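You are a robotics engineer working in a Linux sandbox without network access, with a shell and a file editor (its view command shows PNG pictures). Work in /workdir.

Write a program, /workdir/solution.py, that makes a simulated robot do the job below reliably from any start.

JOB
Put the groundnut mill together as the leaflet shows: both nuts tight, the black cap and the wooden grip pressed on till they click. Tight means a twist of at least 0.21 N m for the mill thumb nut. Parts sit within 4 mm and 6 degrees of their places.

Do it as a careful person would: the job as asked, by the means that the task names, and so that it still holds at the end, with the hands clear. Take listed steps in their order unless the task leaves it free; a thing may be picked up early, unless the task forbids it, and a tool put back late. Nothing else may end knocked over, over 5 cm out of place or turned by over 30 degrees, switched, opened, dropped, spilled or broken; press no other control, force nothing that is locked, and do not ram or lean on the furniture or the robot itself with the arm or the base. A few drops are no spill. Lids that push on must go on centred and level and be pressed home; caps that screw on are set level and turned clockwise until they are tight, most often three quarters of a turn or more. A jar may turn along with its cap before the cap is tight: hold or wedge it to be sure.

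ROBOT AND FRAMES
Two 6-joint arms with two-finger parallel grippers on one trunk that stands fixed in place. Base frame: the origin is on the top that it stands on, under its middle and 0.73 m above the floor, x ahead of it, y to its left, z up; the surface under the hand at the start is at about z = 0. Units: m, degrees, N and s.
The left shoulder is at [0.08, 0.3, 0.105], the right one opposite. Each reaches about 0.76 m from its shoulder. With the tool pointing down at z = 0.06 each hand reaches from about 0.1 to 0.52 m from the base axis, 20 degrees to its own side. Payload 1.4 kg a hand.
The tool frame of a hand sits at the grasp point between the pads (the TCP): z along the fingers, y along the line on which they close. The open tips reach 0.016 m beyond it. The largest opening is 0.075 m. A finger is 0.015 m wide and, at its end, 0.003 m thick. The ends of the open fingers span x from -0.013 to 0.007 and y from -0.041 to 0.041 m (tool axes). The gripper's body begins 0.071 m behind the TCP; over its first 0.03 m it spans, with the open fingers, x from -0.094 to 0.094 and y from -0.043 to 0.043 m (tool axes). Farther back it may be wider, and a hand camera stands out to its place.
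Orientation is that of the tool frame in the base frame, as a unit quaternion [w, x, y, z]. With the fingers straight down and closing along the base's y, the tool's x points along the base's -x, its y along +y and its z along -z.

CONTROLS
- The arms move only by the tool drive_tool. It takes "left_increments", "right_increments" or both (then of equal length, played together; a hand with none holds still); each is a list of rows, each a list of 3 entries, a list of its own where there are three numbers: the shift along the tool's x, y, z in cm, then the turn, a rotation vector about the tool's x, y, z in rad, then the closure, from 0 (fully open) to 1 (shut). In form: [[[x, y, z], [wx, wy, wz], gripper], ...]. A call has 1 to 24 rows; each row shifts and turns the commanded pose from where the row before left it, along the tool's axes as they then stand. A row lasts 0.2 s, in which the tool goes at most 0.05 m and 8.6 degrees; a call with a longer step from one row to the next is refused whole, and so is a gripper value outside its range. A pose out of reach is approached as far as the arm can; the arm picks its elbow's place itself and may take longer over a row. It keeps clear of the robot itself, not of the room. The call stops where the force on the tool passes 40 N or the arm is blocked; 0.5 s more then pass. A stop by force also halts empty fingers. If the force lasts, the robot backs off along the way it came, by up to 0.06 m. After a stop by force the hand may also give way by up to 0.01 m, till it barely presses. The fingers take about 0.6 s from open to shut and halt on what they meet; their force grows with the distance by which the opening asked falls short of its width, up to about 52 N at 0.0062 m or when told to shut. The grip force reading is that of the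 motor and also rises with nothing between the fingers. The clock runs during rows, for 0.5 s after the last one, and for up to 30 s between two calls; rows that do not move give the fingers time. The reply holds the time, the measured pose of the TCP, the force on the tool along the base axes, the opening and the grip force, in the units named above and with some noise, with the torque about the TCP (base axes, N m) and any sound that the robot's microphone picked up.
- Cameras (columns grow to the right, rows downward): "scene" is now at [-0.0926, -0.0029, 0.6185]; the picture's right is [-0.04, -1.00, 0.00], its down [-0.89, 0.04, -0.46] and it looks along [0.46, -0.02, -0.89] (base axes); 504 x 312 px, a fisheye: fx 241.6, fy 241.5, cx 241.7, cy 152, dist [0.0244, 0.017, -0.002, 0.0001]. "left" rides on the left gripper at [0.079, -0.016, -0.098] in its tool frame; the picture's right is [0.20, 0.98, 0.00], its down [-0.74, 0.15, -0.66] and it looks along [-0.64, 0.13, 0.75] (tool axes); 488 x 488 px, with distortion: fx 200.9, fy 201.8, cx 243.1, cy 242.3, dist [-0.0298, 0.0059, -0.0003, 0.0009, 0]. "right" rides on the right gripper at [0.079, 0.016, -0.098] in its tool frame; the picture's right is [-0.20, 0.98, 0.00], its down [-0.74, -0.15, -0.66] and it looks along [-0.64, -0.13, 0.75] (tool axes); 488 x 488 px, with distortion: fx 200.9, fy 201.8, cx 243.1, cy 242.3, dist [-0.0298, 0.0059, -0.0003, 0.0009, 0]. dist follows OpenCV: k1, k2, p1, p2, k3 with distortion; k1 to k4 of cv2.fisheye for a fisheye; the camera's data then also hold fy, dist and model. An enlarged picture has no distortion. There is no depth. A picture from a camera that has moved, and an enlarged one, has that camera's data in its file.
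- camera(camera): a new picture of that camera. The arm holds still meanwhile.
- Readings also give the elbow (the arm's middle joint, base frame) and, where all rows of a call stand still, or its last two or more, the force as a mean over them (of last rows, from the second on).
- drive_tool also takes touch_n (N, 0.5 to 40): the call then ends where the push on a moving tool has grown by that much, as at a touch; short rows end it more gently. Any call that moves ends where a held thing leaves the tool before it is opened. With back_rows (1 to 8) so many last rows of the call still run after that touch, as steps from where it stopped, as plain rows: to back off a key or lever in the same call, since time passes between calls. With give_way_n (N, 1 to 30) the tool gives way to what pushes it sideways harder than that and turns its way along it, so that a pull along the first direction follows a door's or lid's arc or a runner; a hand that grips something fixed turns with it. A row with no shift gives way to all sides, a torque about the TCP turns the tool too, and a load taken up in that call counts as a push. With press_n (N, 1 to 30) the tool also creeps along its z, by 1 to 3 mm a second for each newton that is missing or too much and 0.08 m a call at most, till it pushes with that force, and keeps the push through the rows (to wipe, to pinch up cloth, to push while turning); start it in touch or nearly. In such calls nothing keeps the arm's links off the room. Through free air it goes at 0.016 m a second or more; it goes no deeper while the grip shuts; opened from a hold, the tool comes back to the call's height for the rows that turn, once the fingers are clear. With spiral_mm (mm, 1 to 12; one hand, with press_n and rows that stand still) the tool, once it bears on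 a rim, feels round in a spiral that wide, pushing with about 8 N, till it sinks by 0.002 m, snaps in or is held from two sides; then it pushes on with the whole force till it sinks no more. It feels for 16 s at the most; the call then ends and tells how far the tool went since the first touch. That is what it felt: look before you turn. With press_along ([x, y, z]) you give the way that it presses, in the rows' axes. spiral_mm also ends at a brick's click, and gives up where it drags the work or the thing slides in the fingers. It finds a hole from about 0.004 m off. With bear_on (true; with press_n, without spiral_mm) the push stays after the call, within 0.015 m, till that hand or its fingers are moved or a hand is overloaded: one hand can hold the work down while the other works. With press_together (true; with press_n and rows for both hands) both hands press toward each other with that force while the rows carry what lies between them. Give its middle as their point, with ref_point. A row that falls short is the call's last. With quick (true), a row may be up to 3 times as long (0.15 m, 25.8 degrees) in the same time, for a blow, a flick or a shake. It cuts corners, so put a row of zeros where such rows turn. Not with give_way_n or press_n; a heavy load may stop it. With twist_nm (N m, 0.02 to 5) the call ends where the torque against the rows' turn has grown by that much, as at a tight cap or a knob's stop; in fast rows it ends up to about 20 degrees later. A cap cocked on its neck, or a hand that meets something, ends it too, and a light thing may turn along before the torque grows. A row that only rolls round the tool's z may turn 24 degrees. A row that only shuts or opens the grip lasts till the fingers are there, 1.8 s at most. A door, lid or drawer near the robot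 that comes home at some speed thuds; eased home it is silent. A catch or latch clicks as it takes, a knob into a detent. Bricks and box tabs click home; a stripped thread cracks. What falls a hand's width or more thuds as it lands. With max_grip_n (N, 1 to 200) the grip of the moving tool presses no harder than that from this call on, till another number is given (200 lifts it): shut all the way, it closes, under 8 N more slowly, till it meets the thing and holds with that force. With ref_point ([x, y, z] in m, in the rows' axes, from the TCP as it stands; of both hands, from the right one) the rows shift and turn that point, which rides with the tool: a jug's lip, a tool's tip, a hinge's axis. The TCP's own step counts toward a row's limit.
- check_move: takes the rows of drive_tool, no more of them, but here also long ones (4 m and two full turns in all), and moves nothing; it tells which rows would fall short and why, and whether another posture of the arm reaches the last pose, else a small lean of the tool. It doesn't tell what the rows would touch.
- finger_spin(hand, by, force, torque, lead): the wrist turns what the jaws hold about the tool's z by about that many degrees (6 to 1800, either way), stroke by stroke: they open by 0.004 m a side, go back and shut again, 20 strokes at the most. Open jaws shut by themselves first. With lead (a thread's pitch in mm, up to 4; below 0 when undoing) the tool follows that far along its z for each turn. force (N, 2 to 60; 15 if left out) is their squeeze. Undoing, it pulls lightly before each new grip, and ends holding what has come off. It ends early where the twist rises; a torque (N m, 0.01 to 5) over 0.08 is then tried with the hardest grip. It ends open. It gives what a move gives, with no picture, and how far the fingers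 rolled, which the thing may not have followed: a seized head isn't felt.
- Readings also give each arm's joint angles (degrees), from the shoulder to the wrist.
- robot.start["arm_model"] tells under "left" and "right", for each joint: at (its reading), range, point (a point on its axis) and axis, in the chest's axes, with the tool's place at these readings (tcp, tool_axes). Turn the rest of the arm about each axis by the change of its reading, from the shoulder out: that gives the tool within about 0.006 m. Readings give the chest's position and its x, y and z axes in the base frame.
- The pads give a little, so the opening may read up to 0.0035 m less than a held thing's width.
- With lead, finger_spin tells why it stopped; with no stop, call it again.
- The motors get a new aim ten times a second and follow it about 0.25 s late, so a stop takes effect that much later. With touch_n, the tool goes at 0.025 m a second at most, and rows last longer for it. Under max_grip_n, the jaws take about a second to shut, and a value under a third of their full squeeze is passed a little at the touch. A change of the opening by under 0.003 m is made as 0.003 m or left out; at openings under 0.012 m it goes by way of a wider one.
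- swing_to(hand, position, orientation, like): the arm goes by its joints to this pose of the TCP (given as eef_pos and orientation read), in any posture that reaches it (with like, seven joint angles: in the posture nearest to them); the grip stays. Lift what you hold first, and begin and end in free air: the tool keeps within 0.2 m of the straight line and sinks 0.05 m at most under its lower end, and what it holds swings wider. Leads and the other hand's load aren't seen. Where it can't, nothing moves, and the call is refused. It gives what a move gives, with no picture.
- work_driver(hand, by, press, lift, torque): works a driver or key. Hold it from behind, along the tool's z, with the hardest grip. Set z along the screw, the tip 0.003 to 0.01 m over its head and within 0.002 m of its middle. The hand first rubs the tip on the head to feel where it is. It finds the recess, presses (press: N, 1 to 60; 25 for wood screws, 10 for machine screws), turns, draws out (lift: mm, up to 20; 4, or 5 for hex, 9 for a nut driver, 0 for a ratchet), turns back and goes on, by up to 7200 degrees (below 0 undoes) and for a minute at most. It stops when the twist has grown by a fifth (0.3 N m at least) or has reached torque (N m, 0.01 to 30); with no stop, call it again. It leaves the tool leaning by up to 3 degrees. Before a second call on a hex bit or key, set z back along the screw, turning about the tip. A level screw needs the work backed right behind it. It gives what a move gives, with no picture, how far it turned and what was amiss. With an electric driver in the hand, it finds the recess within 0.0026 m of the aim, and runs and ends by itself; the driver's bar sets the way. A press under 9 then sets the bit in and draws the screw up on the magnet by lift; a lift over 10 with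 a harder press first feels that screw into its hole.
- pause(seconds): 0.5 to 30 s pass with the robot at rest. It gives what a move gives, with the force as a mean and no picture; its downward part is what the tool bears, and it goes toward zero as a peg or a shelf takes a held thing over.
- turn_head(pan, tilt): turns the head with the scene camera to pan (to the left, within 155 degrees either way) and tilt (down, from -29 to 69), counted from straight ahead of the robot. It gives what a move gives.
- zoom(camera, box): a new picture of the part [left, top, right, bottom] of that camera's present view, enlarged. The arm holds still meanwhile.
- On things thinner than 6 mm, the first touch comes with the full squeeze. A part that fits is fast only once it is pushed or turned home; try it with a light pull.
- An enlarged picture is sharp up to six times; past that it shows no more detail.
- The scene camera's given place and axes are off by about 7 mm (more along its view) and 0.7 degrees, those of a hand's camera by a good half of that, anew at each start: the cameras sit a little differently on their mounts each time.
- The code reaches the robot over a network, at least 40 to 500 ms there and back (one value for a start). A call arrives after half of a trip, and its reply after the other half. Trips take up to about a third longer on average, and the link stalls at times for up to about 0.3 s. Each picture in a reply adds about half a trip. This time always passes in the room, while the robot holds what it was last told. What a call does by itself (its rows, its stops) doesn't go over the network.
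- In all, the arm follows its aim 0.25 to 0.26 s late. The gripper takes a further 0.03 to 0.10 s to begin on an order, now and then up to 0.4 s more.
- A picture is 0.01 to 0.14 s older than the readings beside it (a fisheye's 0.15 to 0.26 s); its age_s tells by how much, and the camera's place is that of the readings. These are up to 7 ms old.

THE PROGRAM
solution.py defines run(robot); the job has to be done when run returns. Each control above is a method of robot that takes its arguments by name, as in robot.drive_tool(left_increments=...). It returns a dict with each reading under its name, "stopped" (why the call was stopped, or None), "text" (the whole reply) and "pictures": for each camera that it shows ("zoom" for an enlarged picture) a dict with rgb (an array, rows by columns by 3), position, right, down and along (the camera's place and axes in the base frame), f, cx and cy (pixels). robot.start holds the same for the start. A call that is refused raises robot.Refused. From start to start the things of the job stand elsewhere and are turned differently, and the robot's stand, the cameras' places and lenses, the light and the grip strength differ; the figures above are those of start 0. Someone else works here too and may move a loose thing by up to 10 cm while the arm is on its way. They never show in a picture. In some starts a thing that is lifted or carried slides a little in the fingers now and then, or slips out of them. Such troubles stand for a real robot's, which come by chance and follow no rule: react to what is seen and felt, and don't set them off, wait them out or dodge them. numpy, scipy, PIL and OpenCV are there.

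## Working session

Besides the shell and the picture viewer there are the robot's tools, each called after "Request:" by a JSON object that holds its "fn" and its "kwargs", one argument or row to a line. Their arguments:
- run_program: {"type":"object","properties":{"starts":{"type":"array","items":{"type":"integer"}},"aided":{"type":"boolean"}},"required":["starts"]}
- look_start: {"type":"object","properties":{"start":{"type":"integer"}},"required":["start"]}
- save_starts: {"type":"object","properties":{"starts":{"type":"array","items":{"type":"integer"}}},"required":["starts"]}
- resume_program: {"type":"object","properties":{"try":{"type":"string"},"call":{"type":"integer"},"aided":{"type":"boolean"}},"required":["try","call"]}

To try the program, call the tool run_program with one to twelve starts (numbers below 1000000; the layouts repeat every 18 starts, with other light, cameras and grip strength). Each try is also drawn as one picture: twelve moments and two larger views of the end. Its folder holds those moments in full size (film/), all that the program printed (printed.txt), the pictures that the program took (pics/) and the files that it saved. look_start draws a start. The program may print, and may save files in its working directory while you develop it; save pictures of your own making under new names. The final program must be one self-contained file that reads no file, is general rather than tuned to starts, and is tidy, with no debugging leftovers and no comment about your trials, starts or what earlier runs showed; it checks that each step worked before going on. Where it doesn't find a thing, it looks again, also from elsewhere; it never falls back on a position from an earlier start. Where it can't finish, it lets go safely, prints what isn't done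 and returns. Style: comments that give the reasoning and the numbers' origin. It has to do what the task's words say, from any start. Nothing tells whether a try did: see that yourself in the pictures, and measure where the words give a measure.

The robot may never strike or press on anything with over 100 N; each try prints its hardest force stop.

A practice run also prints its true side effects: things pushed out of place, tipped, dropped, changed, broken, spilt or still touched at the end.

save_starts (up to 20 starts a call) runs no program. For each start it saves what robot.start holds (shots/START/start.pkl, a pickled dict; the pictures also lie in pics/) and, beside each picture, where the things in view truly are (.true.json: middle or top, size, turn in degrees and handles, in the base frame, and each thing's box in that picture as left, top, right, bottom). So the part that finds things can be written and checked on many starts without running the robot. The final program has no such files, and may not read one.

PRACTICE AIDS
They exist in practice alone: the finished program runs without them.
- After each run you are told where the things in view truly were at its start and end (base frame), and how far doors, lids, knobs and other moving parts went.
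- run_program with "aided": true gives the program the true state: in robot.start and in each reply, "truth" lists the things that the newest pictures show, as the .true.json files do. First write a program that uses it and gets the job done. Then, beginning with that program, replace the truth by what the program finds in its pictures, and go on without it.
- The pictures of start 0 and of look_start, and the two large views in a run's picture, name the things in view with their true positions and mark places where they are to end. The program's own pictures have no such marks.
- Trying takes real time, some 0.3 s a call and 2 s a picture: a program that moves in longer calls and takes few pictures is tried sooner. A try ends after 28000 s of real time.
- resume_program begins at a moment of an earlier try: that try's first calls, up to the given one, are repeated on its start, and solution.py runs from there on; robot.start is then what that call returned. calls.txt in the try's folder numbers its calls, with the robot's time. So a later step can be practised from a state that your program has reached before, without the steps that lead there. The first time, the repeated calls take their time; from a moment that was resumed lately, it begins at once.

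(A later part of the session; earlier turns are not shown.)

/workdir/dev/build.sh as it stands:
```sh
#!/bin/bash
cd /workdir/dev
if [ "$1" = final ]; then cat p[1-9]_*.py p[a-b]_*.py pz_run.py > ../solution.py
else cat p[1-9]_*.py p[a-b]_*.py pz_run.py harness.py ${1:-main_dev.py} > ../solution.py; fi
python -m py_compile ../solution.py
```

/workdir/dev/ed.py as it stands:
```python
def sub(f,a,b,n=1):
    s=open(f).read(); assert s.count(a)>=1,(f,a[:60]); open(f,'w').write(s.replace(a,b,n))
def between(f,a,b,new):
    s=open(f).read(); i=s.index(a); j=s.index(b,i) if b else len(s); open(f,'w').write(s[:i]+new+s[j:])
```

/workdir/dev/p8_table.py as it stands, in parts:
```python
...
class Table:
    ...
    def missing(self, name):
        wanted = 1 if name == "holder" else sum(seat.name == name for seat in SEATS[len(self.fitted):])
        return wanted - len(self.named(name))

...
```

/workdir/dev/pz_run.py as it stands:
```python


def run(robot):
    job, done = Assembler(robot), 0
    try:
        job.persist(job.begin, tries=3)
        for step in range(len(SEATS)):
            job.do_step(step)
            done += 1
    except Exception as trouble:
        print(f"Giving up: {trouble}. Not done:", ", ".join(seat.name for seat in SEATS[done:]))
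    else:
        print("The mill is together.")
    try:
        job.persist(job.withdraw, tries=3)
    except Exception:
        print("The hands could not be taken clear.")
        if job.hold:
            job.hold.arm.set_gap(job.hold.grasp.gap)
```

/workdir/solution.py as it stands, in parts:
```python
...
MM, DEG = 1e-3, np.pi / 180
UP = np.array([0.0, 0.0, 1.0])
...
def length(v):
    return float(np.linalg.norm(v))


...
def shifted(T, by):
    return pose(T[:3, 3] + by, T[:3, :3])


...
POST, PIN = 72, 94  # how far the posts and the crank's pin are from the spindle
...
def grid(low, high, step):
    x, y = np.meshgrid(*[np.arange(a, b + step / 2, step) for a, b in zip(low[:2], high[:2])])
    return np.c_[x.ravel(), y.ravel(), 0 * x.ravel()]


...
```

```bash
cd /workdir/dev; for x in "p7_plan.py 91" "p7_plan.py 237" "p8_table.py 234" "p8_table.py 303" "pb_job.py 281" "pb_job.py 286"; do set -- $x; sed -n "$(($2-1)),$(($2+1))p" $1; echo ---; done; cat p8_table.py | sed -n 1,270p
```

```text
        # The hand against its own upper arm and base; check_move stops the camera 90 and 118 mm from them.
        own = np.concatenate([links[:, :4], np.tile(arm.linkage.base + arm.drift + UP * [[-0.03], [0.02]], (len(q), 1, 1))], 1)
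        apart = np.linalg.norm(centres[:, [0, 1, -10, -8, -2, -1], None] - own[:, None], axis=3)
---
            side = np.sign(part.T[2, 1])
            grasps += [Grasp((PIN, 0, 31), 90 * s * side, -s * t, 8, depth=11, best=90) for s in (-1, 1) for t in range(62, 135, 9)]
            grasps += [Grasp((x, 0, 5.6), h, t, 10, depth=11, slant=(h - 90) * side).askew((0, a, 0))
---
        else:  # where it was, and else so far round about
            starts = [(shifted(self.stand, by), 0.04, 12) for by in sorted(grid([-about] * 2, [about] * 2, 0.07), key=length)]
        solids = STAND + [Placed(p.kind.solids, inverse(self.stand) @ p.T) for p in self.fitted]
---
            for score, part in sorted(((score - self.doubt(part), part) for score, part in found), key=lambda f: -f[0]):
                if score > 0.9 and self.missing(name) > 0 and all(length(p.middle - part.middle) > 0.015 for p in self.loose):
                    self.loose.append(part)
---
                                             int(abs(self.astray) / (4 * DEG)) + 2)
        ends = [carry(turned_about(crank.T, (yaw - yaws[0]) * UP, crank.T[:3, 3]), [PIN * MM, 0, height * MM]) for yaw in yaws]
        for arm in self.arms:
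---
                fork = Grasp((0, 0, 0), 15 * heading, 22 + 8 * tilt, width, floor=-12)
                tools, square = np.array([shifted(fork.tool, end) for end in ends]), np.abs(np.cos(yaws - 15 * heading * DEG))
                merits = np.where(square > 0.64, space.merit(arm, lifted(tools, [0, 0.03]), fork.gap).min(1), 0)
---


# ----------------------------------------------------------------------------
# What is where, and the moves that every step shares.
# ----------------------------------------------------------------------------
class Seat:
    """A part's place in the stand's frame (mm). On its way down the part passes `gates`:
    heights at which it meets a peg, each with the points of the part that must be on
    target there. It is let go `drop` above its place."""

    def __init__(self, name, height, gates, x=0, yaw=0, drop=2):
        self.name, self.height, self.release = name, height * MM, (height + drop) * MM
        self.gates = [(z * MM, np.array(mouths) * MM) for z, mouths in gates]
        self.top = self.gates[0][0] if name != "hopper" else TIP * MM  # above this it is clear of the mill
        self.place = upright((x * MM, 0, height * MM), yaw * DEG)


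BOSS, STUD, TIP = 62, 178, 217  # the heights of the boss, the studs and the seated spindle
BORE = [(0, 0, 0)]
# In the leaflet's order. The stand's x points to the left; the leaflet has the crank to the right.
# The hand does not fit down between the posts, so burrs and worm slide the last of their way.
SEATS = [Seat("bowl", 30, [(BOSS, BORE)]),
         Seat("spindle", 30, [(BOSS, BORE)]),
         Seat("lower burr", 62, [(TIP, BORE)], drop=70),
         Seat("upper burr", 77, [(TIP, BORE)], drop=55),
         Seat("worm", 98, [(TIP, BORE)], drop=34),
         Seat("hopper", 94, [(STUD - 26, [(-POST, 0, 26), (POST, 0, 26)])]),
         Seat("bridge", 146, [(TIP, BORE), (STUD, [(-POST, 0, 0), (POST, 0, 0)])]),
         Seat("nut", 160, [(STUD, BORE)], x=POST, drop=8),
         Seat("nut", 160, [(STUD, BORE)], x=-POST, drop=8),
         Seat("collar", 160, [(TIP, BORE)]),
         Seat("crank", 190, [(TIP, BORE)], yaw=180),
         Seat("cap", 204.5, [(TIP, BORE)]),
         Seat("grip", 204.5, [(231, BORE)], x=-PIN)]
SPINDLE, CRANK, CAP, GRIP = 1, 10, 11, 12
DROOPING = SEATS[CRANK].place @ pose((0, 0, 0.9 * MM), spins(1, 2.6 * DEG))  # the crank in its play, under the cap

PARK = np.array([0, 130, 75, 40, 0, 0]) * DEG  # folded up and back, out of the head's view
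BENCH = np.array([0.04, -0.45]), np.array([0.68, 0.62])  # all of the table that the arms reach
STAND_SKIN = skin_of(STAND, 4 * MM)


def tucking(arm):
    """The way from the parking pose to one in which the arm has turned its shoulder to the
    back. That makes room for the other hand at its foot. It turns inwards, standing tall, but with the
    wrist 0.1 m off the shoulder's axis: any nearer, and that joint's friction reads as a great force."""
    back = -170 * np.sign(arm.linkage.base[1])
    return [PARK] + list(np.array([[0, 100, 44, -50, 0, 0], [back, 100, 44, -50, 0, 0], [back, 92, 30, -35, 0, 0]]) * DEG)


def is_tucked(arm):
    return abs(arm.q[0]) > 150 * DEG


def is_parked(arm):
    return is_tucked(arm) or np.abs(arm.q - PARK).max() < 4 * DEG


def at_foot(arm, part):
    return length((part.middle - arm.linkage.base)[:2]) < 0.15


class Part:
    def __init__(self, name, T):
        self.name, self.kind, self.T = name, KINDS[name], T
        self.reach = None  # how well a hand will get at it when its turn comes, once that is known
        self.staged = 0  # how often it has been set down on the table
        self.fall = 0.0  # how far above its seat it left the fingers
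        self.doubted = False  # whether a hand's camera has tried the other ways in which it might lie

    @property
    def middle(self):
        return carry(self.T, self.kind.middle)

    @property
    def toppled(self):
        return abs(self.T[2, 2] - rests_of(self.name)[0][2, 2]) > 0.2

    @property
    def is_low(self):
        """Whether it is a small part that has fallen over."""
        return self.toppled and self.T[2, 2] < 0.9 and self.name != "hopper"

    def is_like(self, other):
        """Whether both are of a kind and lie in the same way on the same spot."""
        return (self.kind is other.kind and length(self.middle - other.middle) < 0.012
                and angle_between(self.T[:3, 2], other.T[:3, 2]) < 20 * DEG)


class Hold:
    """A part in a hand. T is the part's pose in tool axes as last seen, `gripped` that
    which it had when the fingers closed or when it had last clearly slid."""

    def __init__(self, arm, part, grasp, T):
        self.arm, self.part, self.grasp, self.T, self.gripped = arm, part, grasp, T, T
        self.threaded = False  # whether it is on its peg

    @property
    def pose(self):
        return self.arm.tool @ self.T

    @property
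    def empty(self):
        """The pads give, so a held part reads about 1.5 mm narrower than it is."""
        return abs(self.arm.opening + 1.5 * MM - self.grasp.width) > 4.5 * MM

    def as_on_table(self):
        """The grasp that it will have once it rests on the table."""
        swung = length(turn_of(self.T @ self.grasp.tool)) > 15 * DEG
        return self.grasp.as_held(inverse(self.grasp.tool) if swung else self.T)

    def tool_for(self, goal):
        return goal @ inverse(self.T)

    def point(self, of_part=(0, 0, 0)):
        return carry(self.T, of_part)


def on_table(name, T):
    """The pose T, raised or lowered until the part just touches the table."""
    return shifted(T, -carry(T, KINDS[name].skin)[:, 2].min() * UP)


def settled(name, T):
    """The pose into which a part tips when it is let go at T."""
    tip = min((np.arccos(rest[2, 2]) - angle_between(T[:3, 2], UP) for rest in rests_of(name)), key=abs)
    return on_table(name, turned_about(T, tip * unit(np.cross(UP, T[:3, 2])), carry(T, KINDS[name].middle)))


@functools.cache
def rests_of(name):
    """The poses in which a part may rest on the table, the usual one first. They are tilts,
    and for the hopper, which rolls on its cone until an ear touches, spins too."""
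    tilts = {"spindle": (0, 90), "upper burr": (0, 90, 180), "worm": (0, 90, 180), "collar": (0, 90), "cap": (0, 90, 180),
             "nut": (0, 90, 45, 180), "grip": (86.7, 0)}.get(name, (0,))
    turns = [spins(1, tilt * DEG) for tilt in tilts]
    if name == "crank":
        turns += [spins(0, side * 90 * DEG) for side in (-1, 1)]
    if name == "hopper":
        turns += [spins(0, 49.2 * DEG) @ spins(2, spin * DEG) for spin in (0, -10, 10, -20, 20, -30, 30)]
    return [on_table(name, pose(axes=R)) for R in turns]


class Table:
    def __init__(self, robot):
        self.robot, self.sounds = robot, []
        self.arms = [Arm(robot, "left", self.sounds), Arm(robot, "right", self.sounds)]
        self.stand = self.head = self.left_edge = self.hold = None
        self.loose, self.fitted, self.clutter = [], [], np.zeros((0, 3))
        self.lost = []  # parts as they were thought to be when they turned out not to be there
        self.fixtures = None  # the clutter as it was at first
        self.daring = 0.0  # added to every merit while nothing can be planned with the usual margins
        self.blind = 0  # how many times running a hand's camera has not made out the stand

    @property
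    def bench(self):
        """The corners between which parts are looked for. A lost one may have rolled back beside the trunk."""
        return BENCH[0] - [0.08 * bool(self.lost), 0], BENCH[1]

    def parts(self, but=()):
        """The parts at rest."""
        return [p for p in self.fitted + self.loose if p not in but and not (self.hold and p is self.hold.part)]

    def scene(self, *but):
        """Everything at rest with a known shape and place."""
        return [(STAND, self.stand)] + [(p.kind.solids, p.T) for p in self.parts(but)]

    def load(self):
        """The held part as a scene."""
        return [(self.hold.part.kind.solids, self.hold.pose)] if self.hold else []

    def named(self, name):
        return [p for p in self.loose if p.name == name]

    def other(self, arm):
        return self.arms[arm is self.arms[0]]

    def space(self, arm, but=(), more=()):
        """What is in an arm's way, less some parts (the first being the one it is to take) and with some more."""
        other = self.other(arm)
        rest = tucking(other)[-1] if is_tucked(other) or but and at_foot(other, but[0]) else PARK
        # The wall is 85 mm beyond the table's edge. A rail stands out 60 mm from it, 0.3 m up.
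        rail = [(x, self.left_edge + 0.018, z) for x in np.arange(-0.4, 0.7, 0.01) for z in (0.28, 0.3, 0.32)]
        return Space(np.vstack([carry(self.stand, STAND_SKIN), self.clutter, rail]
                               + [carry(p.T, p.kind.skin) for p in self.parts(but) + list(more)]),
                     self.left_edge + 0.08, robot_rods(other.linkage, rest), self.daring)

    # ---- looking with the head

    def head_zoom(self, box):
        reply = self.robot.zoom(camera="scene", box=box)
        self.arms[0].listen(reply)
        return reply["pictures"]["zoom"]

    def mill_view(self):
        """The head's view of the mill and the room above it."""
        points = [carry(self.stand, hull_of(STAND[2:])), carry(self.stand, [[0, 0, 0.26]])]
        return View(self.head_zoom(self.head.box_around(np.vstack(points))), self.head.eye)

    def stand_has_moved(self, view):
        """Whether the head's view, in which an arm may well hide the stand, shows it in a new place."""
        before = self.stand
        with contextlib.suppress(Trouble):
            self.find_stand(view, about=0)
        return self.stand is not before

    def second_eye(self, arm):
        """The head's view of the mill and the held part, set right by the stand. It tells
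        what a hand's camera shows worst: how far things are along its line of sight."""
        view = self.mill_view()
        T, support = locate(view, STAND, self.stand, self.scene()[1:] + self.load() + [arm.hand()],
                            (1.5 * MM, 0.1 * DEG), 6 * MM)
        if support > 0.35:
            view.eye = self.stand @ inverse(T) @ view.eye
        elif self.stand_has_moved(view):
            raise Mistaken("the stand has been moved")
        return view

    def head_view(self):
        """The head's view of the whole table."""
        pixels = self.head.project(grid(*self.bench, 0.1))
        low = np.maximum(pixels.min(0), 0)
        high = np.minimum(pixels.max(0) + 10, [self.head.width, self.head.height])
        side = 134  # enlarged nearly four times, a pixel is under a millimetre
        lefts, tops = (np.linspace(a, b - side, int(np.ceil((b - a - 8) / (side - 8)))).astype(int).tolist()
                       for a, b in zip(low, high))
        return View(stitched([self.head_zoom([x, y, x + side, y + side]) for x in lefts for y in tops]), self.head.eye)

    def find_stand(self, view, about=0.07):
        """Finds the stand, and corrects the head camera so that it stands level on z = 0."""
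        if self.stand is None:  # in dim light its wood looks as red as its plate, which then tells little of its turn
            starts = [(T, 0.015, 90) for _, T in search(view, Colours(view), KINDS["plate"], np.eye(4), *BENCH, [])[:3]]
        else:  # where it was, and else so far round about
            starts = [(shifted(self.stand, by), 0.04, 12) for by in sorted(grid([-about] * 2, [about] * 2, 0.07), key=length)]
        solids = STAND + [Placed(p.kind.solids, inverse(self.stand) @ p.T) for p in self.fitted]
        fits, good = [(None, 0.0)], 0.55 if self.stand is None else 0.42  # bare, its support is 0.64 or more
        for rough, reach, span in starts:
            slid = sorted((slide_to_edges(view, solids, turned_about(rough, UP * a * DEG, rough[:3, 3]), [], reach)
                           for a in range(-span, span + 1, 2)), key=lambda start: -start[1])
            fits += [fit([view], solids, T, [], (reach, [0.7 * DEG, 0.7 * DEG, 10 * DEG]), upright(rough[:3, 3], yaw_of(T)))
                     for T, _ in slid[:3]]
            T, support = max(fits, key=lambda f: f[1])
            if support > good:
                break
        if len(fits) == 1 or support < good - 0.07:
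            raise Trouble("the stand does not show")
        level = upright([*T[:2, 3], 0], np.pi / 2 + wrap(yaw_of(T) - np.pi / 2, np.pi))
        if self.stand is None:
            view.eye = self.head.eye = upright(level[:3, 3], yaw_of(T)) @ inverse(T) @ view.eye
        elif np.abs(carry(level, hull_of(STAND)) - carry(self.stand, hull_of(STAND))).max() < 8 * MM:
            return
        for part in self.fitted:
            part.T = level @ inverse(self.stand) @ part.T
        self.stand = level
        for arm in self.arms:
            arm.unlearn()

    def survey(self):
        """Parks the arms and finds the parts still to be fitted, and all else that is in the way."""
        for arm in self.arms:
            self.park(arm)
        view = self.head_view()
        self.find_stand(view)
        colours = Colours(view)
        self.forget(*[p for p in self.parts(self.fitted) if self.has_gone(view, colours, p)])
        self.identify(view, colours, *self.bench)
        self.map_clutter(view, colours)
        if self.fixtures is None:
            self.fixtures = cKDTree(self.clutter)
```

```bash
cd /workdir/dev; cat > /tmp/e.py <<'EOF'
from ed import *
sub('p7_plan.py', '''        own = np.concatenate([links[:, :4], np.tile(arm.linkage.base + arm.drift + UP * [[-0.03], [0.02]], (len(q), 1, 1))], 1)
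''', '''        foot = arm.linkage.base + arm.drift + UP * [[-0.03], [0.02]]
        own = np.concatenate([links[:, :4], np.tile(foot, (len(q), 1, 1))], 1)
''')
sub('p7_plan.py', '''-s * t, 8, depth=11, best=90) for s in (-1, 1) for t in range(62, 135, 9)]
''', '''-s * t, 8, depth=11, best=90)
                       for s in (-1, 1) for t in range(62, 135, 9)]
''')
sub('p8_table.py', '''            starts = [(shifted(self.stand, by), 0.04, 12) for by in sorted(grid([-about] * 2, [about] * 2, 0.07), key=length)]
''', '''            starts = [(shifted(self.stand, by), 0.04, 12)
                      for by in sorted(grid([-about] * 2, [about] * 2, 0.07), key=length)]
''')
sub('p8_table.py', '''                if score > 0.9 and self.missing(name) > 0 and all(length(p.middle - part.middle) > 0.015 for p in self.loose):
''', '''                vacant = all(length(p.middle - part.middle) > 0.015 for p in self.loose)
                if score > 0.9 and self.missing(name) > 0 and vacant:
''')
sub('pb_job.py', '''[PIN * MM, 0, height * MM]) for yaw in yaws]
''', '''[PIN * MM, 0, height * MM])
                for yaw in yaws]
''')
sub('pb_job.py', '''                tools, square = np.array([shifted(fork.tool, end) for end in ends]), np.abs(np.cos(yaws - 15 * heading * DEG))
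''', '''                tools = np.array([shifted(fork.tool, end) for end in ends])
                square = np.abs(np.cos(yaws - 15 * heading * DEG))
''')
EOF
PYTHONPATH=. python /tmp/e.py; sed -n 80,100p p7_plan.py; sed -n 292,312p p8_table.py; ./build.sh final; mkdir -p bak/v059; cp p[1-9a-b]_*.py pz_run.py bak/v059/; cp ../solution.py bak/final_059.py; diff <(cat bak/v057/p[1-9]_*.py bak/v057/p[a-b]_*.py bak/v057/pz_run.py) ../solution.py
```

```text
        """The least distance from arm, hand and load (points in tool axes) to anything,
        for each row of joints. The fingertips may come five times as near to the table."""
        T = arm.tools(q)
        links = arm_balls(arm.linkage, q + arm.offsets) + arm.drift
        centres, small = hand_centres(T, gap), HAND[:, 3] < 0.01
        least = [self.room(centres[:, small], HAND[small, 3]), self.room(centres[:, ~small], HAND[~small, 3]),
                 self.room(links, LINK), (centres[..., 2] - HAND[:, 3]) * np.where(HAND[:, 2] > -0.02, 5, 1)]
        # The readings' error shifts with the posture, so room from the robot's guard counts half.
        least += [self.from_robot(hand_centres(arm.linkage.tool(q), gap), HAND[:, 3]) / 2 + 2 * MM,
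                  self.from_robot(centres, HAND[:, 3] - 0.012), self.from_robot(links[:, 4:], LINK)]
        # The hand against its own upper arm and base; check_move stops the camera 90 and 118 mm from them.
        foot = arm.linkage.base + arm.drift + UP * [[-0.03], [0.02]]
        own = np.concatenate([links[:, :4], np.tile(foot, (len(q), 1, 1))], 1)
        apart = np.linalg.norm(centres[:, [0, 1, -10, -8, -2, -1], None] - own[:, None], axis=3)
        least += [apart[:, :4].min(2) - LINK - 0.035, apart[:, 4:, :4].min(2) - 0.083, apart[:, 4:, 4:].min(2) - 0.11]
        if load is not None:
            points = load @ T[:, :3, :3].transpose(0, 2, 1) + T[:, None, :3, 3]
            least += [self.room(points, 0.002), points[..., 2], self.from_robot(points, -0.01),
                      np.linalg.norm(points[:, :, None] - own[:, None], axis=3).min(2) - LINK - 0.01]
        return np.min([each.min(1) for each in least], 0)

        for name in ("holder", "bowl", "hopper", "crank", "bridge", "nut", "grip", "upper burr",
                     "lower burr", "collar", "worm", "cap", "spindle"):
            count, found = self.missing(name), []
            # Nothing lies toppled before the work begins. The standing spindle goes with its holder.
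            for rest in rests_of(name)[name == "spindle":1 if self.fixtures is None else None] * (count > 0):
                found += [(score, Part(name, T)) for score, T in
                          search(view, colours, KINDS[name], rest, low, high, self.scene() + list(hidden), count)]
            for holder in self.named("holder") * (name == "spindle" and count > 0):
                part = Part(name, shifted(holder.T, 6 * MM * UP))
                support = fit([view], part.kind.solids, part.T, self.scene() + list(hidden), (2 * MM, 1 * DEG))[1]
                found.append((1.2 if self.fixtures is None else 0.6 + 1.5 * support, part))
            for score, part in sorted(((score - self.doubt(part), part) for score, part in found), key=lambda f: -f[0]):
                vacant = all(length(p.middle - part.middle) > 0.015 for p in self.loose)
                if score > 0.9 and self.missing(name) > 0 and vacant:
                    self.loose.append(part)

    def doubt(self, part):
        """What speaks against a find: that it was looked for there in vain, or that it
        is toppled, above all where something else has stood from the first."""
        doubt = 0.15 * sum(part.is_like(other) for other in self.lost)
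        if part.toppled:
1092c1092,1093
<         own = np.concatenate([links[:, :4], np.tile(arm.linkage.base + arm.drift + UP * [[-0.03], [0.02]], (len(q), 1, 1))], 1)
---
>         foot = arm.linkage.base + arm.drift + UP * [[-0.03], [0.02]]
>         own = np.concatenate([links[:, :4], np.tile(foot, (len(q), 1, 1))], 1)
1238c1239,1240
<             grasps += [Grasp((PIN, 0, 31), 90 * s * side, -s * t, 8, depth=11, best=90) for s in (-1, 1) for t in range(62, 135, 9)]
---
>             grasps += [Grasp((PIN, 0, 31), 90 * s * side, -s * t, 8, depth=11, best=90)
>                        for s in (-1, 1) for t in range(62, 135, 9)]
1506c1508,1509
<             starts = [(shifted(self.stand, by), 0.04, 12) for by in sorted(grid([-about] * 2, [about] * 2, 0.07), key=length)]
---
>             starts = [(shifted(self.stand, by), 0.04, 12)
>                       for by in sorted(grid([-about] * 2, [about] * 2, 0.07), key=length)]
1575c1578,1579
<                 if score > 0.9 and self.missing(name) > 0 and all(length(p.middle - part.middle) > 0.015 for p in self.loose):
---
>                 vacant = all(length(p.middle - part.middle) > 0.015 for p in self.loose)
>                 if score > 0.9 and self.missing(name) > 0 and vacant:
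1605c1609,1611
<         covered = view.pick(strange, pixels, False)
---
>         eye = view.eye[:3, 3]
>         beyond = eye[1] + (columns[..., 1] - eye[1]) * eye[2] / (eye[2] - columns[..., 2]) > self.left_edge
>         covered = view.pick(strange, pixels, False) & ~(beyond & (lean[:, None] == 0))  # that is only the wall
2062,2063c2068,2070
<         """Tips the toppled hopper back onto its foot; returns False if no hand gets at it. On its cone it lies
<         only 10 degrees past its balance, which it passes once the top of its rim is drawn back by 16 mm."""
---
>         """Tips the toppled hopper back onto its foot; returns False if no hand gets at it. On its cone it lies only
>         10 degrees past its balance, which it passes once the top of its rim is drawn back by 16 mm or pressed
>         down by 6. A hand that is tilted far does the second, and so gets under the rail on the wall."""
2066a2074
>         headings, tilts = np.mgrid[0:360:15, 0:51:10].reshape(2, -1)
2068c2076
<                           for heading in range(0, 360, 15) for tilt in (0, 10, 20, 30)])
---
>                           for heading, tilt in zip(headings, tilts)])
2070a2079
>         merits = np.where(tilts > 30, np.minimum(merits, 0.2 + 0.1 * merits), merits)
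2669c2678,2679
<         ends = [carry(turned_about(crank.T, (yaw - yaws[0]) * UP, crank.T[:3, 3]), [PIN * MM, 0, height * MM]) for yaw in yaws]
---
>         ends = [carry(turned_about(crank.T, (yaw - yaws[0]) * UP, crank.T[:3, 3]), [PIN * MM, 0, height * MM])
>                 for yaw in yaws]
2674c2684,2685
<                 tools, square = np.array([shifted(fork.tool, end) for end in ends]), np.abs(np.cos(yaws - 15 * heading * DEG))
---
>                 tools = np.array([shifted(fork.tool, end) for end in ends])
>                 square = np.abs(np.cos(yaws - 15 * heading * DEG))
2725c2736
<         for _ in range(3):
---
>         for pressed in range(3):
2728c2739,2740
<             if self.cap_is_home:
---
>             # A cap that has popped can go home again unheard. It has, if 40 N twice bring no click: it takes under 30.
>             if self.cap_is_home or pressed == 2 and "pop" in self.sounds:
```

Request:
{"fn": "run_program", "kwargs": {
  "starts": [156,157,158,159,160,161]
}}

```text
start 156: the program ran to its end; ended at 1542 s after 825 calls; force stops 0; side effects: none; picture: runs/059_start156/film.png
truly, at the start (base frame, m): paste bowl middle [0.477, 0.326, 0.017], turned -121.0 degrees; mill spindle middle [0.528, -0.113, 0.1], turned -87.0 degrees; lower burr middle [0.339, -0.196, 0.008], turned -26.0 degrees; upper burr middle [0.248, -0.164, 0.011], turned -90.0 degrees; feed worm middle [0.322, -0.108, 0.017], turned -17.0 degrees; mill hopper middle [0.219, 0.302, 0.026], turned 168.0 degrees; bridge bar middle [0.229, 0.086, 0.007], turned 141.0 degrees; spacer collar middle [0.49, -0.223, 0.015], turned -56.0 degrees; mill crank middle [0.516, 0.17, 0.021], turned -71.0 degrees; mill thumb nut middle [0.108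, 0.029, 0.01], turned -21.0 degrees; mill thumb nut middle [0.613, -0.209, 0.01], turned 25.0 degrees; spindle cap middle [0.416, -0.127, 0.01], turned 133.0 degrees; crank grip middle [0.27, -0.035, 0.014], turned -29.0 degrees; little burner cap middle [0.475, -0.335, 0.008], turned -90.0 degrees; square pan support middle [0.32, -0.385, 0.023], turned -90.0 degrees; burner crown middle [0.475, -0.43, 0.011], turned -90.0 degrees
truly, at the end (base frame, m): paste bowl middle [0.405, 0.071, 0.047], turned -142.0 degrees; mill spindle middle [0.405, 0.07, 0.124], turned -90.0 degrees; lower burr middle [0.406, 0.07, 0.07], turned -6.0 degrees; upper burr middle [0.406, 0.07, 0.088], turned -41.0 degrees; feed worm middle [0.405, 0.07, 0.115], turned 22.0 degrees; mill hopper middle [0.405, 0.07, 0.12], turned 90.0 degrees; bridge bar middle [0.404, 0.07, 0.153], turned 90.0 degrees; spacer collar middle [0.404, 0.07, 0.175], turned 54.0 degrees; mill crank middle [0.404, 0.023, 0.209], turned -90.0 degrees; mill thumb nut middle [0.405, -0.002, 0.169], turned -97.0 degrees; mill thumb nut middle [0.405, 0.142, 0.169], turned 65.0 degrees; spindle cap middle [0.404, 0.069, 0.216], turned 142.0 degrees; crank grip middle [0.404, -0.025, 0.229], turned -154.0 degrees
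Mishap: the right hand has caught on something
The mill is together.

start 157: the program ran to its end; ended at 1614 s after 757 calls; force stops 0; side effects: none; picture: runs/059_start157/film.png
truly, at the start (base frame, m): paste bowl middle [0.497, 0.353, 0.017], turned 142.0 degrees; mill spindle middle [0.484, -0.051, 0.1], turned -94.0 degrees; lower burr middle [0.123, 0.064, 0.008], turned 23.0 degrees; upper burr middle [0.354, -0.127, 0.011], turned -169.0 degrees; feed worm middle [0.21, 0.091, 0.017], turned -77.0 degrees; mill hopper middle [0.294, 0.343, 0.026], turned -150.0 degrees; bridge bar middle [0.28, 0.156, 0.007], turned 95.0 degrees; spacer collar middle [0.59, -0.206, 0.015], turned 46.0 degrees; mill crank middle [0.56, 0.172, 0.021], turned -85.0 degrees; mill thumb nut middle [0.403, -0.053, 0.01], turned 106.0 degrees; mill thumb nut middle [0.172, -0.09, 0.01], turned 38.0 degrees; spindle cap middle [0.307, -0.216, 0.01], turned -30.0 degrees; crank grip middle [0.273, -0.096, 0.014], turned 82.0 degrees; square pan support middle [0.32, -0.335, 0.023], turned -90.0 degrees; little burner cap middle [0.475, -0.285, 0.008], turned -90.0 degrees; burner crown middle [0.475, -0.38, 0.011], turned -90.0 degrees
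truly, at the end (base frame, m): paste bowl middle [0.406, 0.12, 0.047], turned 102.0 degrees; mill spindle middle [0.405, 0.12, 0.124], turned -93.0 degrees; lower burr middle [0.405, 0.12, 0.07], turned 113.0 degrees; upper burr middle [0.405, 0.12, 0.088], turned -142.0 degrees; feed worm middle [0.405, 0.12, 0.115], turned -43.0 degrees; mill hopper middle [0.405, 0.119, 0.12], turned 90.0 degrees; bridge bar middle [0.405, 0.121, 0.153], turned 90.0 degrees; spacer collar middle [0.405, 0.12, 0.175], turned 150.0 degrees; mill crank middle [0.405, 0.073, 0.209], turned -92.0 degrees; mill thumb nut middle [0.405, 0.192, 0.169], turned 98.0 degrees; mill thumb nut middle [0.405, 0.048, 0.169], turned 59.0 degrees; spindle cap middle [0.406, 0.119, 0.216], turned -27.0 degrees; crank grip middle [0.403, 0.026, 0.229], turned -179.0 degrees
The mill is together.

start 158: the program ran to its end; ended at 1518 s after 792 calls; force stops 0; side effects: none; picture: runs/059_start158/film.png
truly, at the start (base frame, m): paste bowl middle [0.393, 0.515, 0.017], turned -100.0 degrees; mill spindle middle [0.513, 0.026, 0.1], turned -86.0 degrees; lower burr middle [0.164, 0.291, 0.008], turned 143.0 degrees; upper burr middle [0.34, -0.036, 0.011], turned 85.0 degrees; feed worm middle [0.302, 0.309, 0.017], turned 28.0 degrees; mill hopper middle [0.211, 0.494, 0.026], turned 160.0 degrees; bridge bar middle [0.258, 0.181, 0.007], turned -83.0 degrees; spacer collar middle [0.506, 0.15, 0.015], turned -162.0 degrees; mill crank middle [0.539, 0.272, 0.021], turned -98.0 degrees; mill thumb nut middle [0.398, 0.099, 0.01], turned -83.0 degrees; mill thumb nut middle [0.347, 0.038, 0.01], turned -113.0 degrees; spindle cap middle [0.322, 0.089, 0.01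], turned -83.0 degrees; crank grip middle [0.607, -0.064, 0.014], turned -96.0 degrees; mill stand middle [0.405, 0.27, 0.089], turned -90.0 degrees; burner crown middle [0.475, -0.23, 0.011], turned -90.0 degrees; one-ring cooker middle [0.448, -0.42, 0.04], turned -90.0 degrees
truly, at the end (base frame, m): paste bowl middle [0.404, 0.269, 0.047], turned -141.0 degrees; mill spindle middle [0.405, 0.27, 0.124], turned 30.0 degrees; lower burr middle [0.405, 0.27, 0.07], turned 147.0 degrees; upper burr middle [0.405, 0.27, 0.088], turned 135.0 degrees; feed worm middle [0.405, 0.27, 0.115], turned 56.0 degrees; mill hopper middle [0.405, 0.27, 0.12], turned 91.0 degrees; bridge bar middle [0.406, 0.271, 0.153], turned -90.0 degrees; spacer collar middle [0.405, 0.27, 0.175], turned -176.0 degrees; mill crank middle [0.405, 0.224, 0.209], turned -90.0 degrees; mill thumb nut middle [0.405, 0.342, 0.169], turned -72.0 degrees; mill thumb nut middle [0.405, 0.198, 0.169], turned -100.0 degrees; spindle cap middle [0.405, 0.269, 0.216], turned 35.0 degrees; crank grip middle [0.405, 0.176, 0.23], turned -117.0 degrees
The mill is together.

start 159: the program ran to its end; ended at 1618 s after 799 calls; force stops 0; side effects: none; picture: runs/059_start159/film.png
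truly, at the start (base frame, m): paste bowl middle [0.517, 0.312, 0.017], turned -89.0 degrees; mill spindle middle [0.453, -0.172, 0.1], turned -88.0 degrees; lower burr middle [0.253, -0.071, 0.008], turned 175.0 degrees; upper burr middle [0.164, -0.179, 0.011], turned -93.0 degrees; feed worm middle [0.28, 0.068, 0.017], turned -163.0 degrees; mill hopper middle [0.23, 0.296, 0.026], turned 126.0 degrees; bridge bar middle [0.211, 0.083, 0.007], turned 78.0 degrees; spacer collar middle [0.459, -0.091, 0.015], turned 156.0 degrees; mill crank middle [0.541, 0.099, 0.021], turned 65.0 degrees; mill thumb nut middle [0.553, -0.153, 0.01], turned 99.0 degrees; mill thumb nut middle [0.538, -0.031, 0.01], turned -51.0 degrees; spindle cap middle [0.395, -0.078, 0.01], turned -127.0 degrees; crank grip middle [0.3, -0.226, 0.014], turned -170.0 degrees; little burner cap middle [0.475, -0.335, 0.008], turned -90.0 degrees; square pan support middle [0.32, -0.385, 0.023], turned -90.0 degrees; spindle holder middle [0.453, -0.172, 0.023], turned -88.0 degrees
truly, at the end (base frame, m): paste bowl middle [0.406, 0.071, 0.047], turned -118.0 degrees; mill spindle middle [0.405, 0.07, 0.124], turned 29.0 degrees; lower burr middle [0.405, 0.07, 0.07], turned -138.0 degrees; upper burr middle [0.405, 0.07, 0.088], turned -50.0 degrees; feed worm middle [0.405, 0.071, 0.115], turned -144.0 degrees; mill hopper middle [0.406, 0.071, 0.12], turned 90.0 degrees; bridge bar middle [0.405, 0.071, 0.153], turned 90.0 degrees; spacer collar middle [0.405, 0.071, 0.175], turned 173.0 degrees; mill crank middle [0.405, 0.024, 0.209], turned -89.0 degrees; mill thumb nut middle [0.405, -0.002, 0.169], turned 76.0 degrees; mill thumb nut middle [0.405, 0.142, 0.169], turned 12.0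 degrees; spindle cap middle [0.405, 0.07, 0.216], turned -29.0 degrees; crank grip middle [0.406, -0.024, 0.23], turned 166.0 degrees
Mishap: the cap is not where it was
The mill is together.

start 160: the program ran to its end; ended at 2014 s after 1028 calls; force stops 0; side effects: none; picture: runs/059_start160/film.png
truly, at the start (base frame, m): paste bowl middle [0.415, 0.504, 0.017], turned -118.0 degrees; mill spindle middle [0.43, 0.064, 0.1], turned -70.0 degrees; lower burr middle [0.177, 0.112, 0.008], turned 53.0 degrees; upper burr middle [0.288, 0.095, 0.011], turned 27.0 degrees; feed worm middle [0.169, 0.279, 0.017], turned -91.0 degrees; mill hopper middle [0.206, 0.495, 0.026], turned -24.0 degrees; bridge bar middle [0.292, 0.275, 0.007], turned -81.0 degrees; spacer collar middle [0.528, 0.136, 0.015], turned -143.0 degrees; mill crank middle [0.524, 0.315, 0.021], turned -91.0 degrees; mill thumb nut middle [0.393, -0.042, 0.01], turned -53.0 degrees; mill thumb nut middle [0.194, 0.227, 0.01], turned 147.0 degrees; spindle cap middle [0.177, 0.006, 0.01], turned -103.0 degrees; crank grip middle [0.265, -0.005, 0.014], turned 112.0 degrees; mill stand middle [0.405, 0.27, 0.089], turned -90.0 degrees; burner crown middle [0.475, -0.23, 0.011], turned -90.0 degrees; one-ring cooker middle [0.448, -0.42, 0.04], turned -90.0 degrees
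truly, at the end (base frame, m): paste bowl middle [0.404, 0.269, 0.047], turned -157.0 degrees; mill spindle middle [0.404, 0.27, 0.124], turned -90.0 degrees; lower burr middle [0.404, 0.27, 0.07], turned -163.0 degrees; upper burr middle [0.404, 0.27, 0.088], turned 78.0 degrees; feed worm middle [0.405, 0.27, 0.115], turned -107.0 degrees; mill hopper middle [0.405, 0.271, 0.12], turned -90.0 degrees; bridge bar middle [0.404, 0.27, 0.153], turned -90.0 degrees; spacer collar middle [0.404, 0.27, 0.175], turned -177.0 degrees; mill crank middle [0.404, 0.223, 0.208], turned -90.0 degrees; mill thumb nut middle [0.405, 0.342, 0.169], turned -33.0 degrees; mill thumb nut middle [0.405, 0.198, 0.169], turned 132.0 degrees; spindle cap middle [0.404, 0.269, 0.216], turned -99.0 degrees; crank grip middle [0.404, 0.174, 0.227], turned -157.0 degrees
Mishap: the left arm was stopped on its way: stopped in row 7 (left hand): the held thing left the tool
The mill is together.

start 161: the program ran to its end; ended at 1649 s after 846 calls; force stops 0; side effects: none; picture: runs/059_start161/film.png
truly, at the start (base frame, m): paste bowl middle [0.494, 0.271, 0.017], turned 113.0 degrees; mill spindle middle [0.51, -0.102, 0.1], turned -76.0 degrees; lower burr middle [0.382, -0.225, 0.008], turned -170.0 degrees; upper burr middle [0.285, -0.242, 0.011], turned -104.0 degrees; feed worm middle [0.177, -0.156, 0.017], turned 44.0 degrees; mill hopper middle [0.296, 0.298, 0.026], turned -133.0 degrees; bridge bar middle [0.195, 0.018, 0.007], turned -137.0 degrees; spacer collar middle [0.301, -0.029, 0.015], turned -42.0 degrees; mill crank middle [0.535, 0.105, 0.021], turned -79.0 degrees; mill thumb nut middle [0.279, -0.101, 0.01], turned -102.0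 degrees; mill thumb nut middle [0.534, -0.201, 0.01], turned -133.0 degrees; spindle cap middle [0.406, -0.115, 0.01], turned -178.0 degrees; crank grip middle [0.243, -0.155, 0.014], turned 172.0 degrees; little burner cap middle [0.475, -0.335, 0.008], turned -90.0 degrees; square pan support middle [0.32, -0.385, 0.023], turned -90.0 degrees; burner crown middle [0.475, -0.43, 0.011], turned -90.0 degrees
truly, at the end (base frame, m): paste bowl middle [0.406, 0.071, 0.047], turned 90.0 degrees; mill spindle middle [0.405, 0.069, 0.124], turned -89.0 degrees; lower burr middle [0.405, 0.071, 0.07], turned -119.0 degrees; upper burr middle [0.405, 0.07, 0.088], turned -54.0 degrees; feed worm middle [0.405, 0.07, 0.115], turned 28.0 degrees; mill hopper middle [0.405, 0.07, 0.12], turned 90.0 degrees; bridge bar middle [0.404, 0.07, 0.153], turned -90.0 degrees; spacer collar middle [0.405, 0.068, 0.175], turned -54.0 degrees; mill crank middle [0.406, 0.022, 0.209], turned -89.0 degrees; mill thumb nut middle [0.405, -0.002, 0.169], turned -117.0 degrees; mill thumb nut middle [0.405, 0.142, 0.169], turned -81.0 degrees; spindle cap middle [0.405, 0.068, 0.216], turned -178.0 degrees; crank grip middle [0.407, -0.026, 0.229], turned -146.0 degrees
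The mill is together.
```

```bash
cd /workdir/runs/059_start160; ls; cat printed.txt; tail -5 calls.txt
```

```text
calls.txt
film
film.png
pics
printed.txt
solution.py
Mishap: the left arm was stopped on its way: stopped in row 7 (left hand): the held thing left the tool
The mill is together.
1024 2002.6 s drive_tool
1025 2002.7 s zoom
1026 2003.9 s zoom
1027 2004.8 s zoom
1028 2013.8 s drive_tool
```

View /workdir/runs/059_start160/film.png

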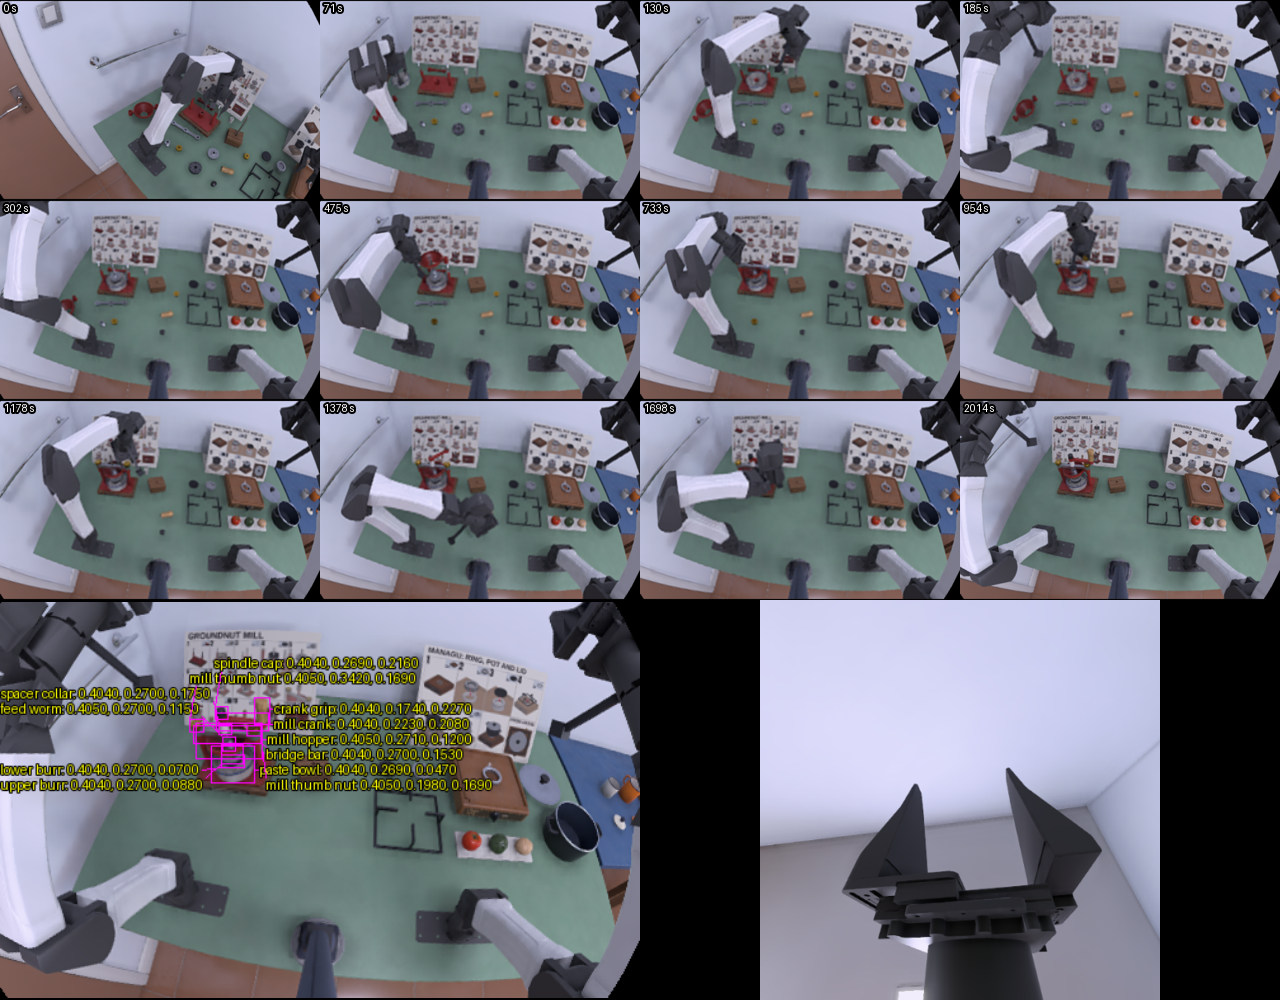

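```bash
cd /workdir/runs; for r in 042_start53 046_start60 046_start68 050_start58 050_start73 038_start31 057_start13[2-9] 057_start141 057_start143; do echo -n "$r: "; grep -c "heard: pop" $r/log.txt | tr '\n' ' '; grep "HANDLE" $r/log.txt | tail -1 | sed 's/  */ /g' | cut -c1-150; done; cd 059_start160; ls pics | wc -l; ls pics | tail -12; awk '$1>=700{printf "%s", substr($4,1,1)} END{print ""}' calls.txt; cd ../059_start158;  awk '$1>=560{printf "%s", substr($4,1,1)} END{print ""}' calls.txt
```

```text
042_start53: 1 [985] HANDLE [-88.68 -72.88 97.4 ] [0.59 2.46 1.1 ] [408, 22, 209] yaw -88 tilt 3
046_start60: 1 [825] HANDLE [-26.15 -64.56 66.68] [1.12 2.2 1.16] [406, 25, 209] yaw -90 tilt 2
046_start68: 1 [1043] HANDLE [-44.82 -87.95 72.42] [ 0.21 2.38 -2.69] [402, 223, 209] yaw -92 tilt 2
050_start58: 1 [891] HANDLE [-95.07 -71.71 100.68] [ 0.28 1.43 -0.86] [355, -26, 209] yaw -90 tilt 2
050_start73: 1 [845] HANDLE [-11.74 -63.76 56.71] [1.21 4.35 1.34] [355, -27, 208] yaw -90 tilt 4
038_start31: 1 [755] HANDLE [-43.17 -62.09 71.55] [0.7 3.61 1.26] [405, 73, 209] yaw -90 tilt 3
057_start132: 0 [821] HANDLE [ 19.91 -65.19 34.56] [ 0.53 2.8 -0.36] [403, 23, 209] yaw -91 tilt 3
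057_start133: 0 [842] HANDLE [ -6.06 -73.91 52.08] [ 0.76 2.91 -0.06] [405, 23, 209] yaw -90 tilt 3
057_start134: 0 [815] HANDLE [-12.28 -65.19 53.54] [3.16 3.58 2.04] [406, 24, 209] yaw -89 tilt 2
057_start135: 0 [761] HANDLE [ 18.84 -66.24 31.46] [-0.02 2.64 0.36] [354, -26, 209] yaw -90 tilt 2
057_start136: 0 [815] HANDLE [-44.09 -93.11 72.65] [-0.51 2.75 -1.58] [405, 223, 209] yaw -91 tilt 3
057_start137: 0 [858] HANDLE [ 12.91 -73.94 37.53] [-0.34 2.64 1.5 ] [406, -26, 209] yaw -88 tilt 2
057_start138: 0 [835] HANDLE [-12.89 -67.37 51.8 ] [ 0.31 3. -0.04] [406, 22, 209] yaw -90 tilt 3
057_start139: 0 [780] HANDLE [-47.43 -61.03 70.34] [0.95 2.77 1.36] [406, 74, 209] yaw -89 tilt 2
057_start141: 0 [906] HANDLE [-14.49 -66.32 52.92] [0.93 2.78 2.13] [406, 24, 209] yaw -88 tilt 2
057_start143: 0 [823] HANDLE [-15.78 -69. 60.52] [0.71 2.97 0.71] [406, 22, 209] yaw -90 tilt 3
742
985_zoom.json
985_zoom.png
990_zoom.json
990_zoom.png
991_zoom.json
991_zoom.png
993_zoom.json
993_zoom.png
995_zoom.json
995_zoom.png
996_zoom.json
996_zoom.png
ddzdzddddzdzddddzzdzzdzzdzzdzddddddddzdzzdzzzzddddzzzzddddzzddddddddddzzddzddzdzddddddzddzzzzdddzzzzzddzzzzzdddzzzzzddddzzzzzddddzzzzzddzzzzzddddzzzzzdzzzzzddzzzzzdzzzzzdzzzzzddddzzzzzddzzzzzddddzzzzzdddzzzzzdddzzzzzdzzzzzdzddddzzdzdzzddddzzdddzzddddzzdzzdzzdzzdzzdzzdzzdddddddzzdddzddddzdddzddddddddzzdzzddddzddddzddddddddddzzzd
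zzdzzdzdddzzddzdddzdzddddddzddzddzzdzzdzddddzdzddzdzddddzdzddddzzdzzdzddddddzdzzdzddzddddzdddddddddzzdzdddzdddzddddddddddddzzddddzdzdzdddzdzdddddzzdzdzdzddddzddzddddzzddzzddzzdzzdzzdzddddzzdzdzzdddzzddzzddzzdzzdzzdzzdzzdzzdddddddzzzd
```

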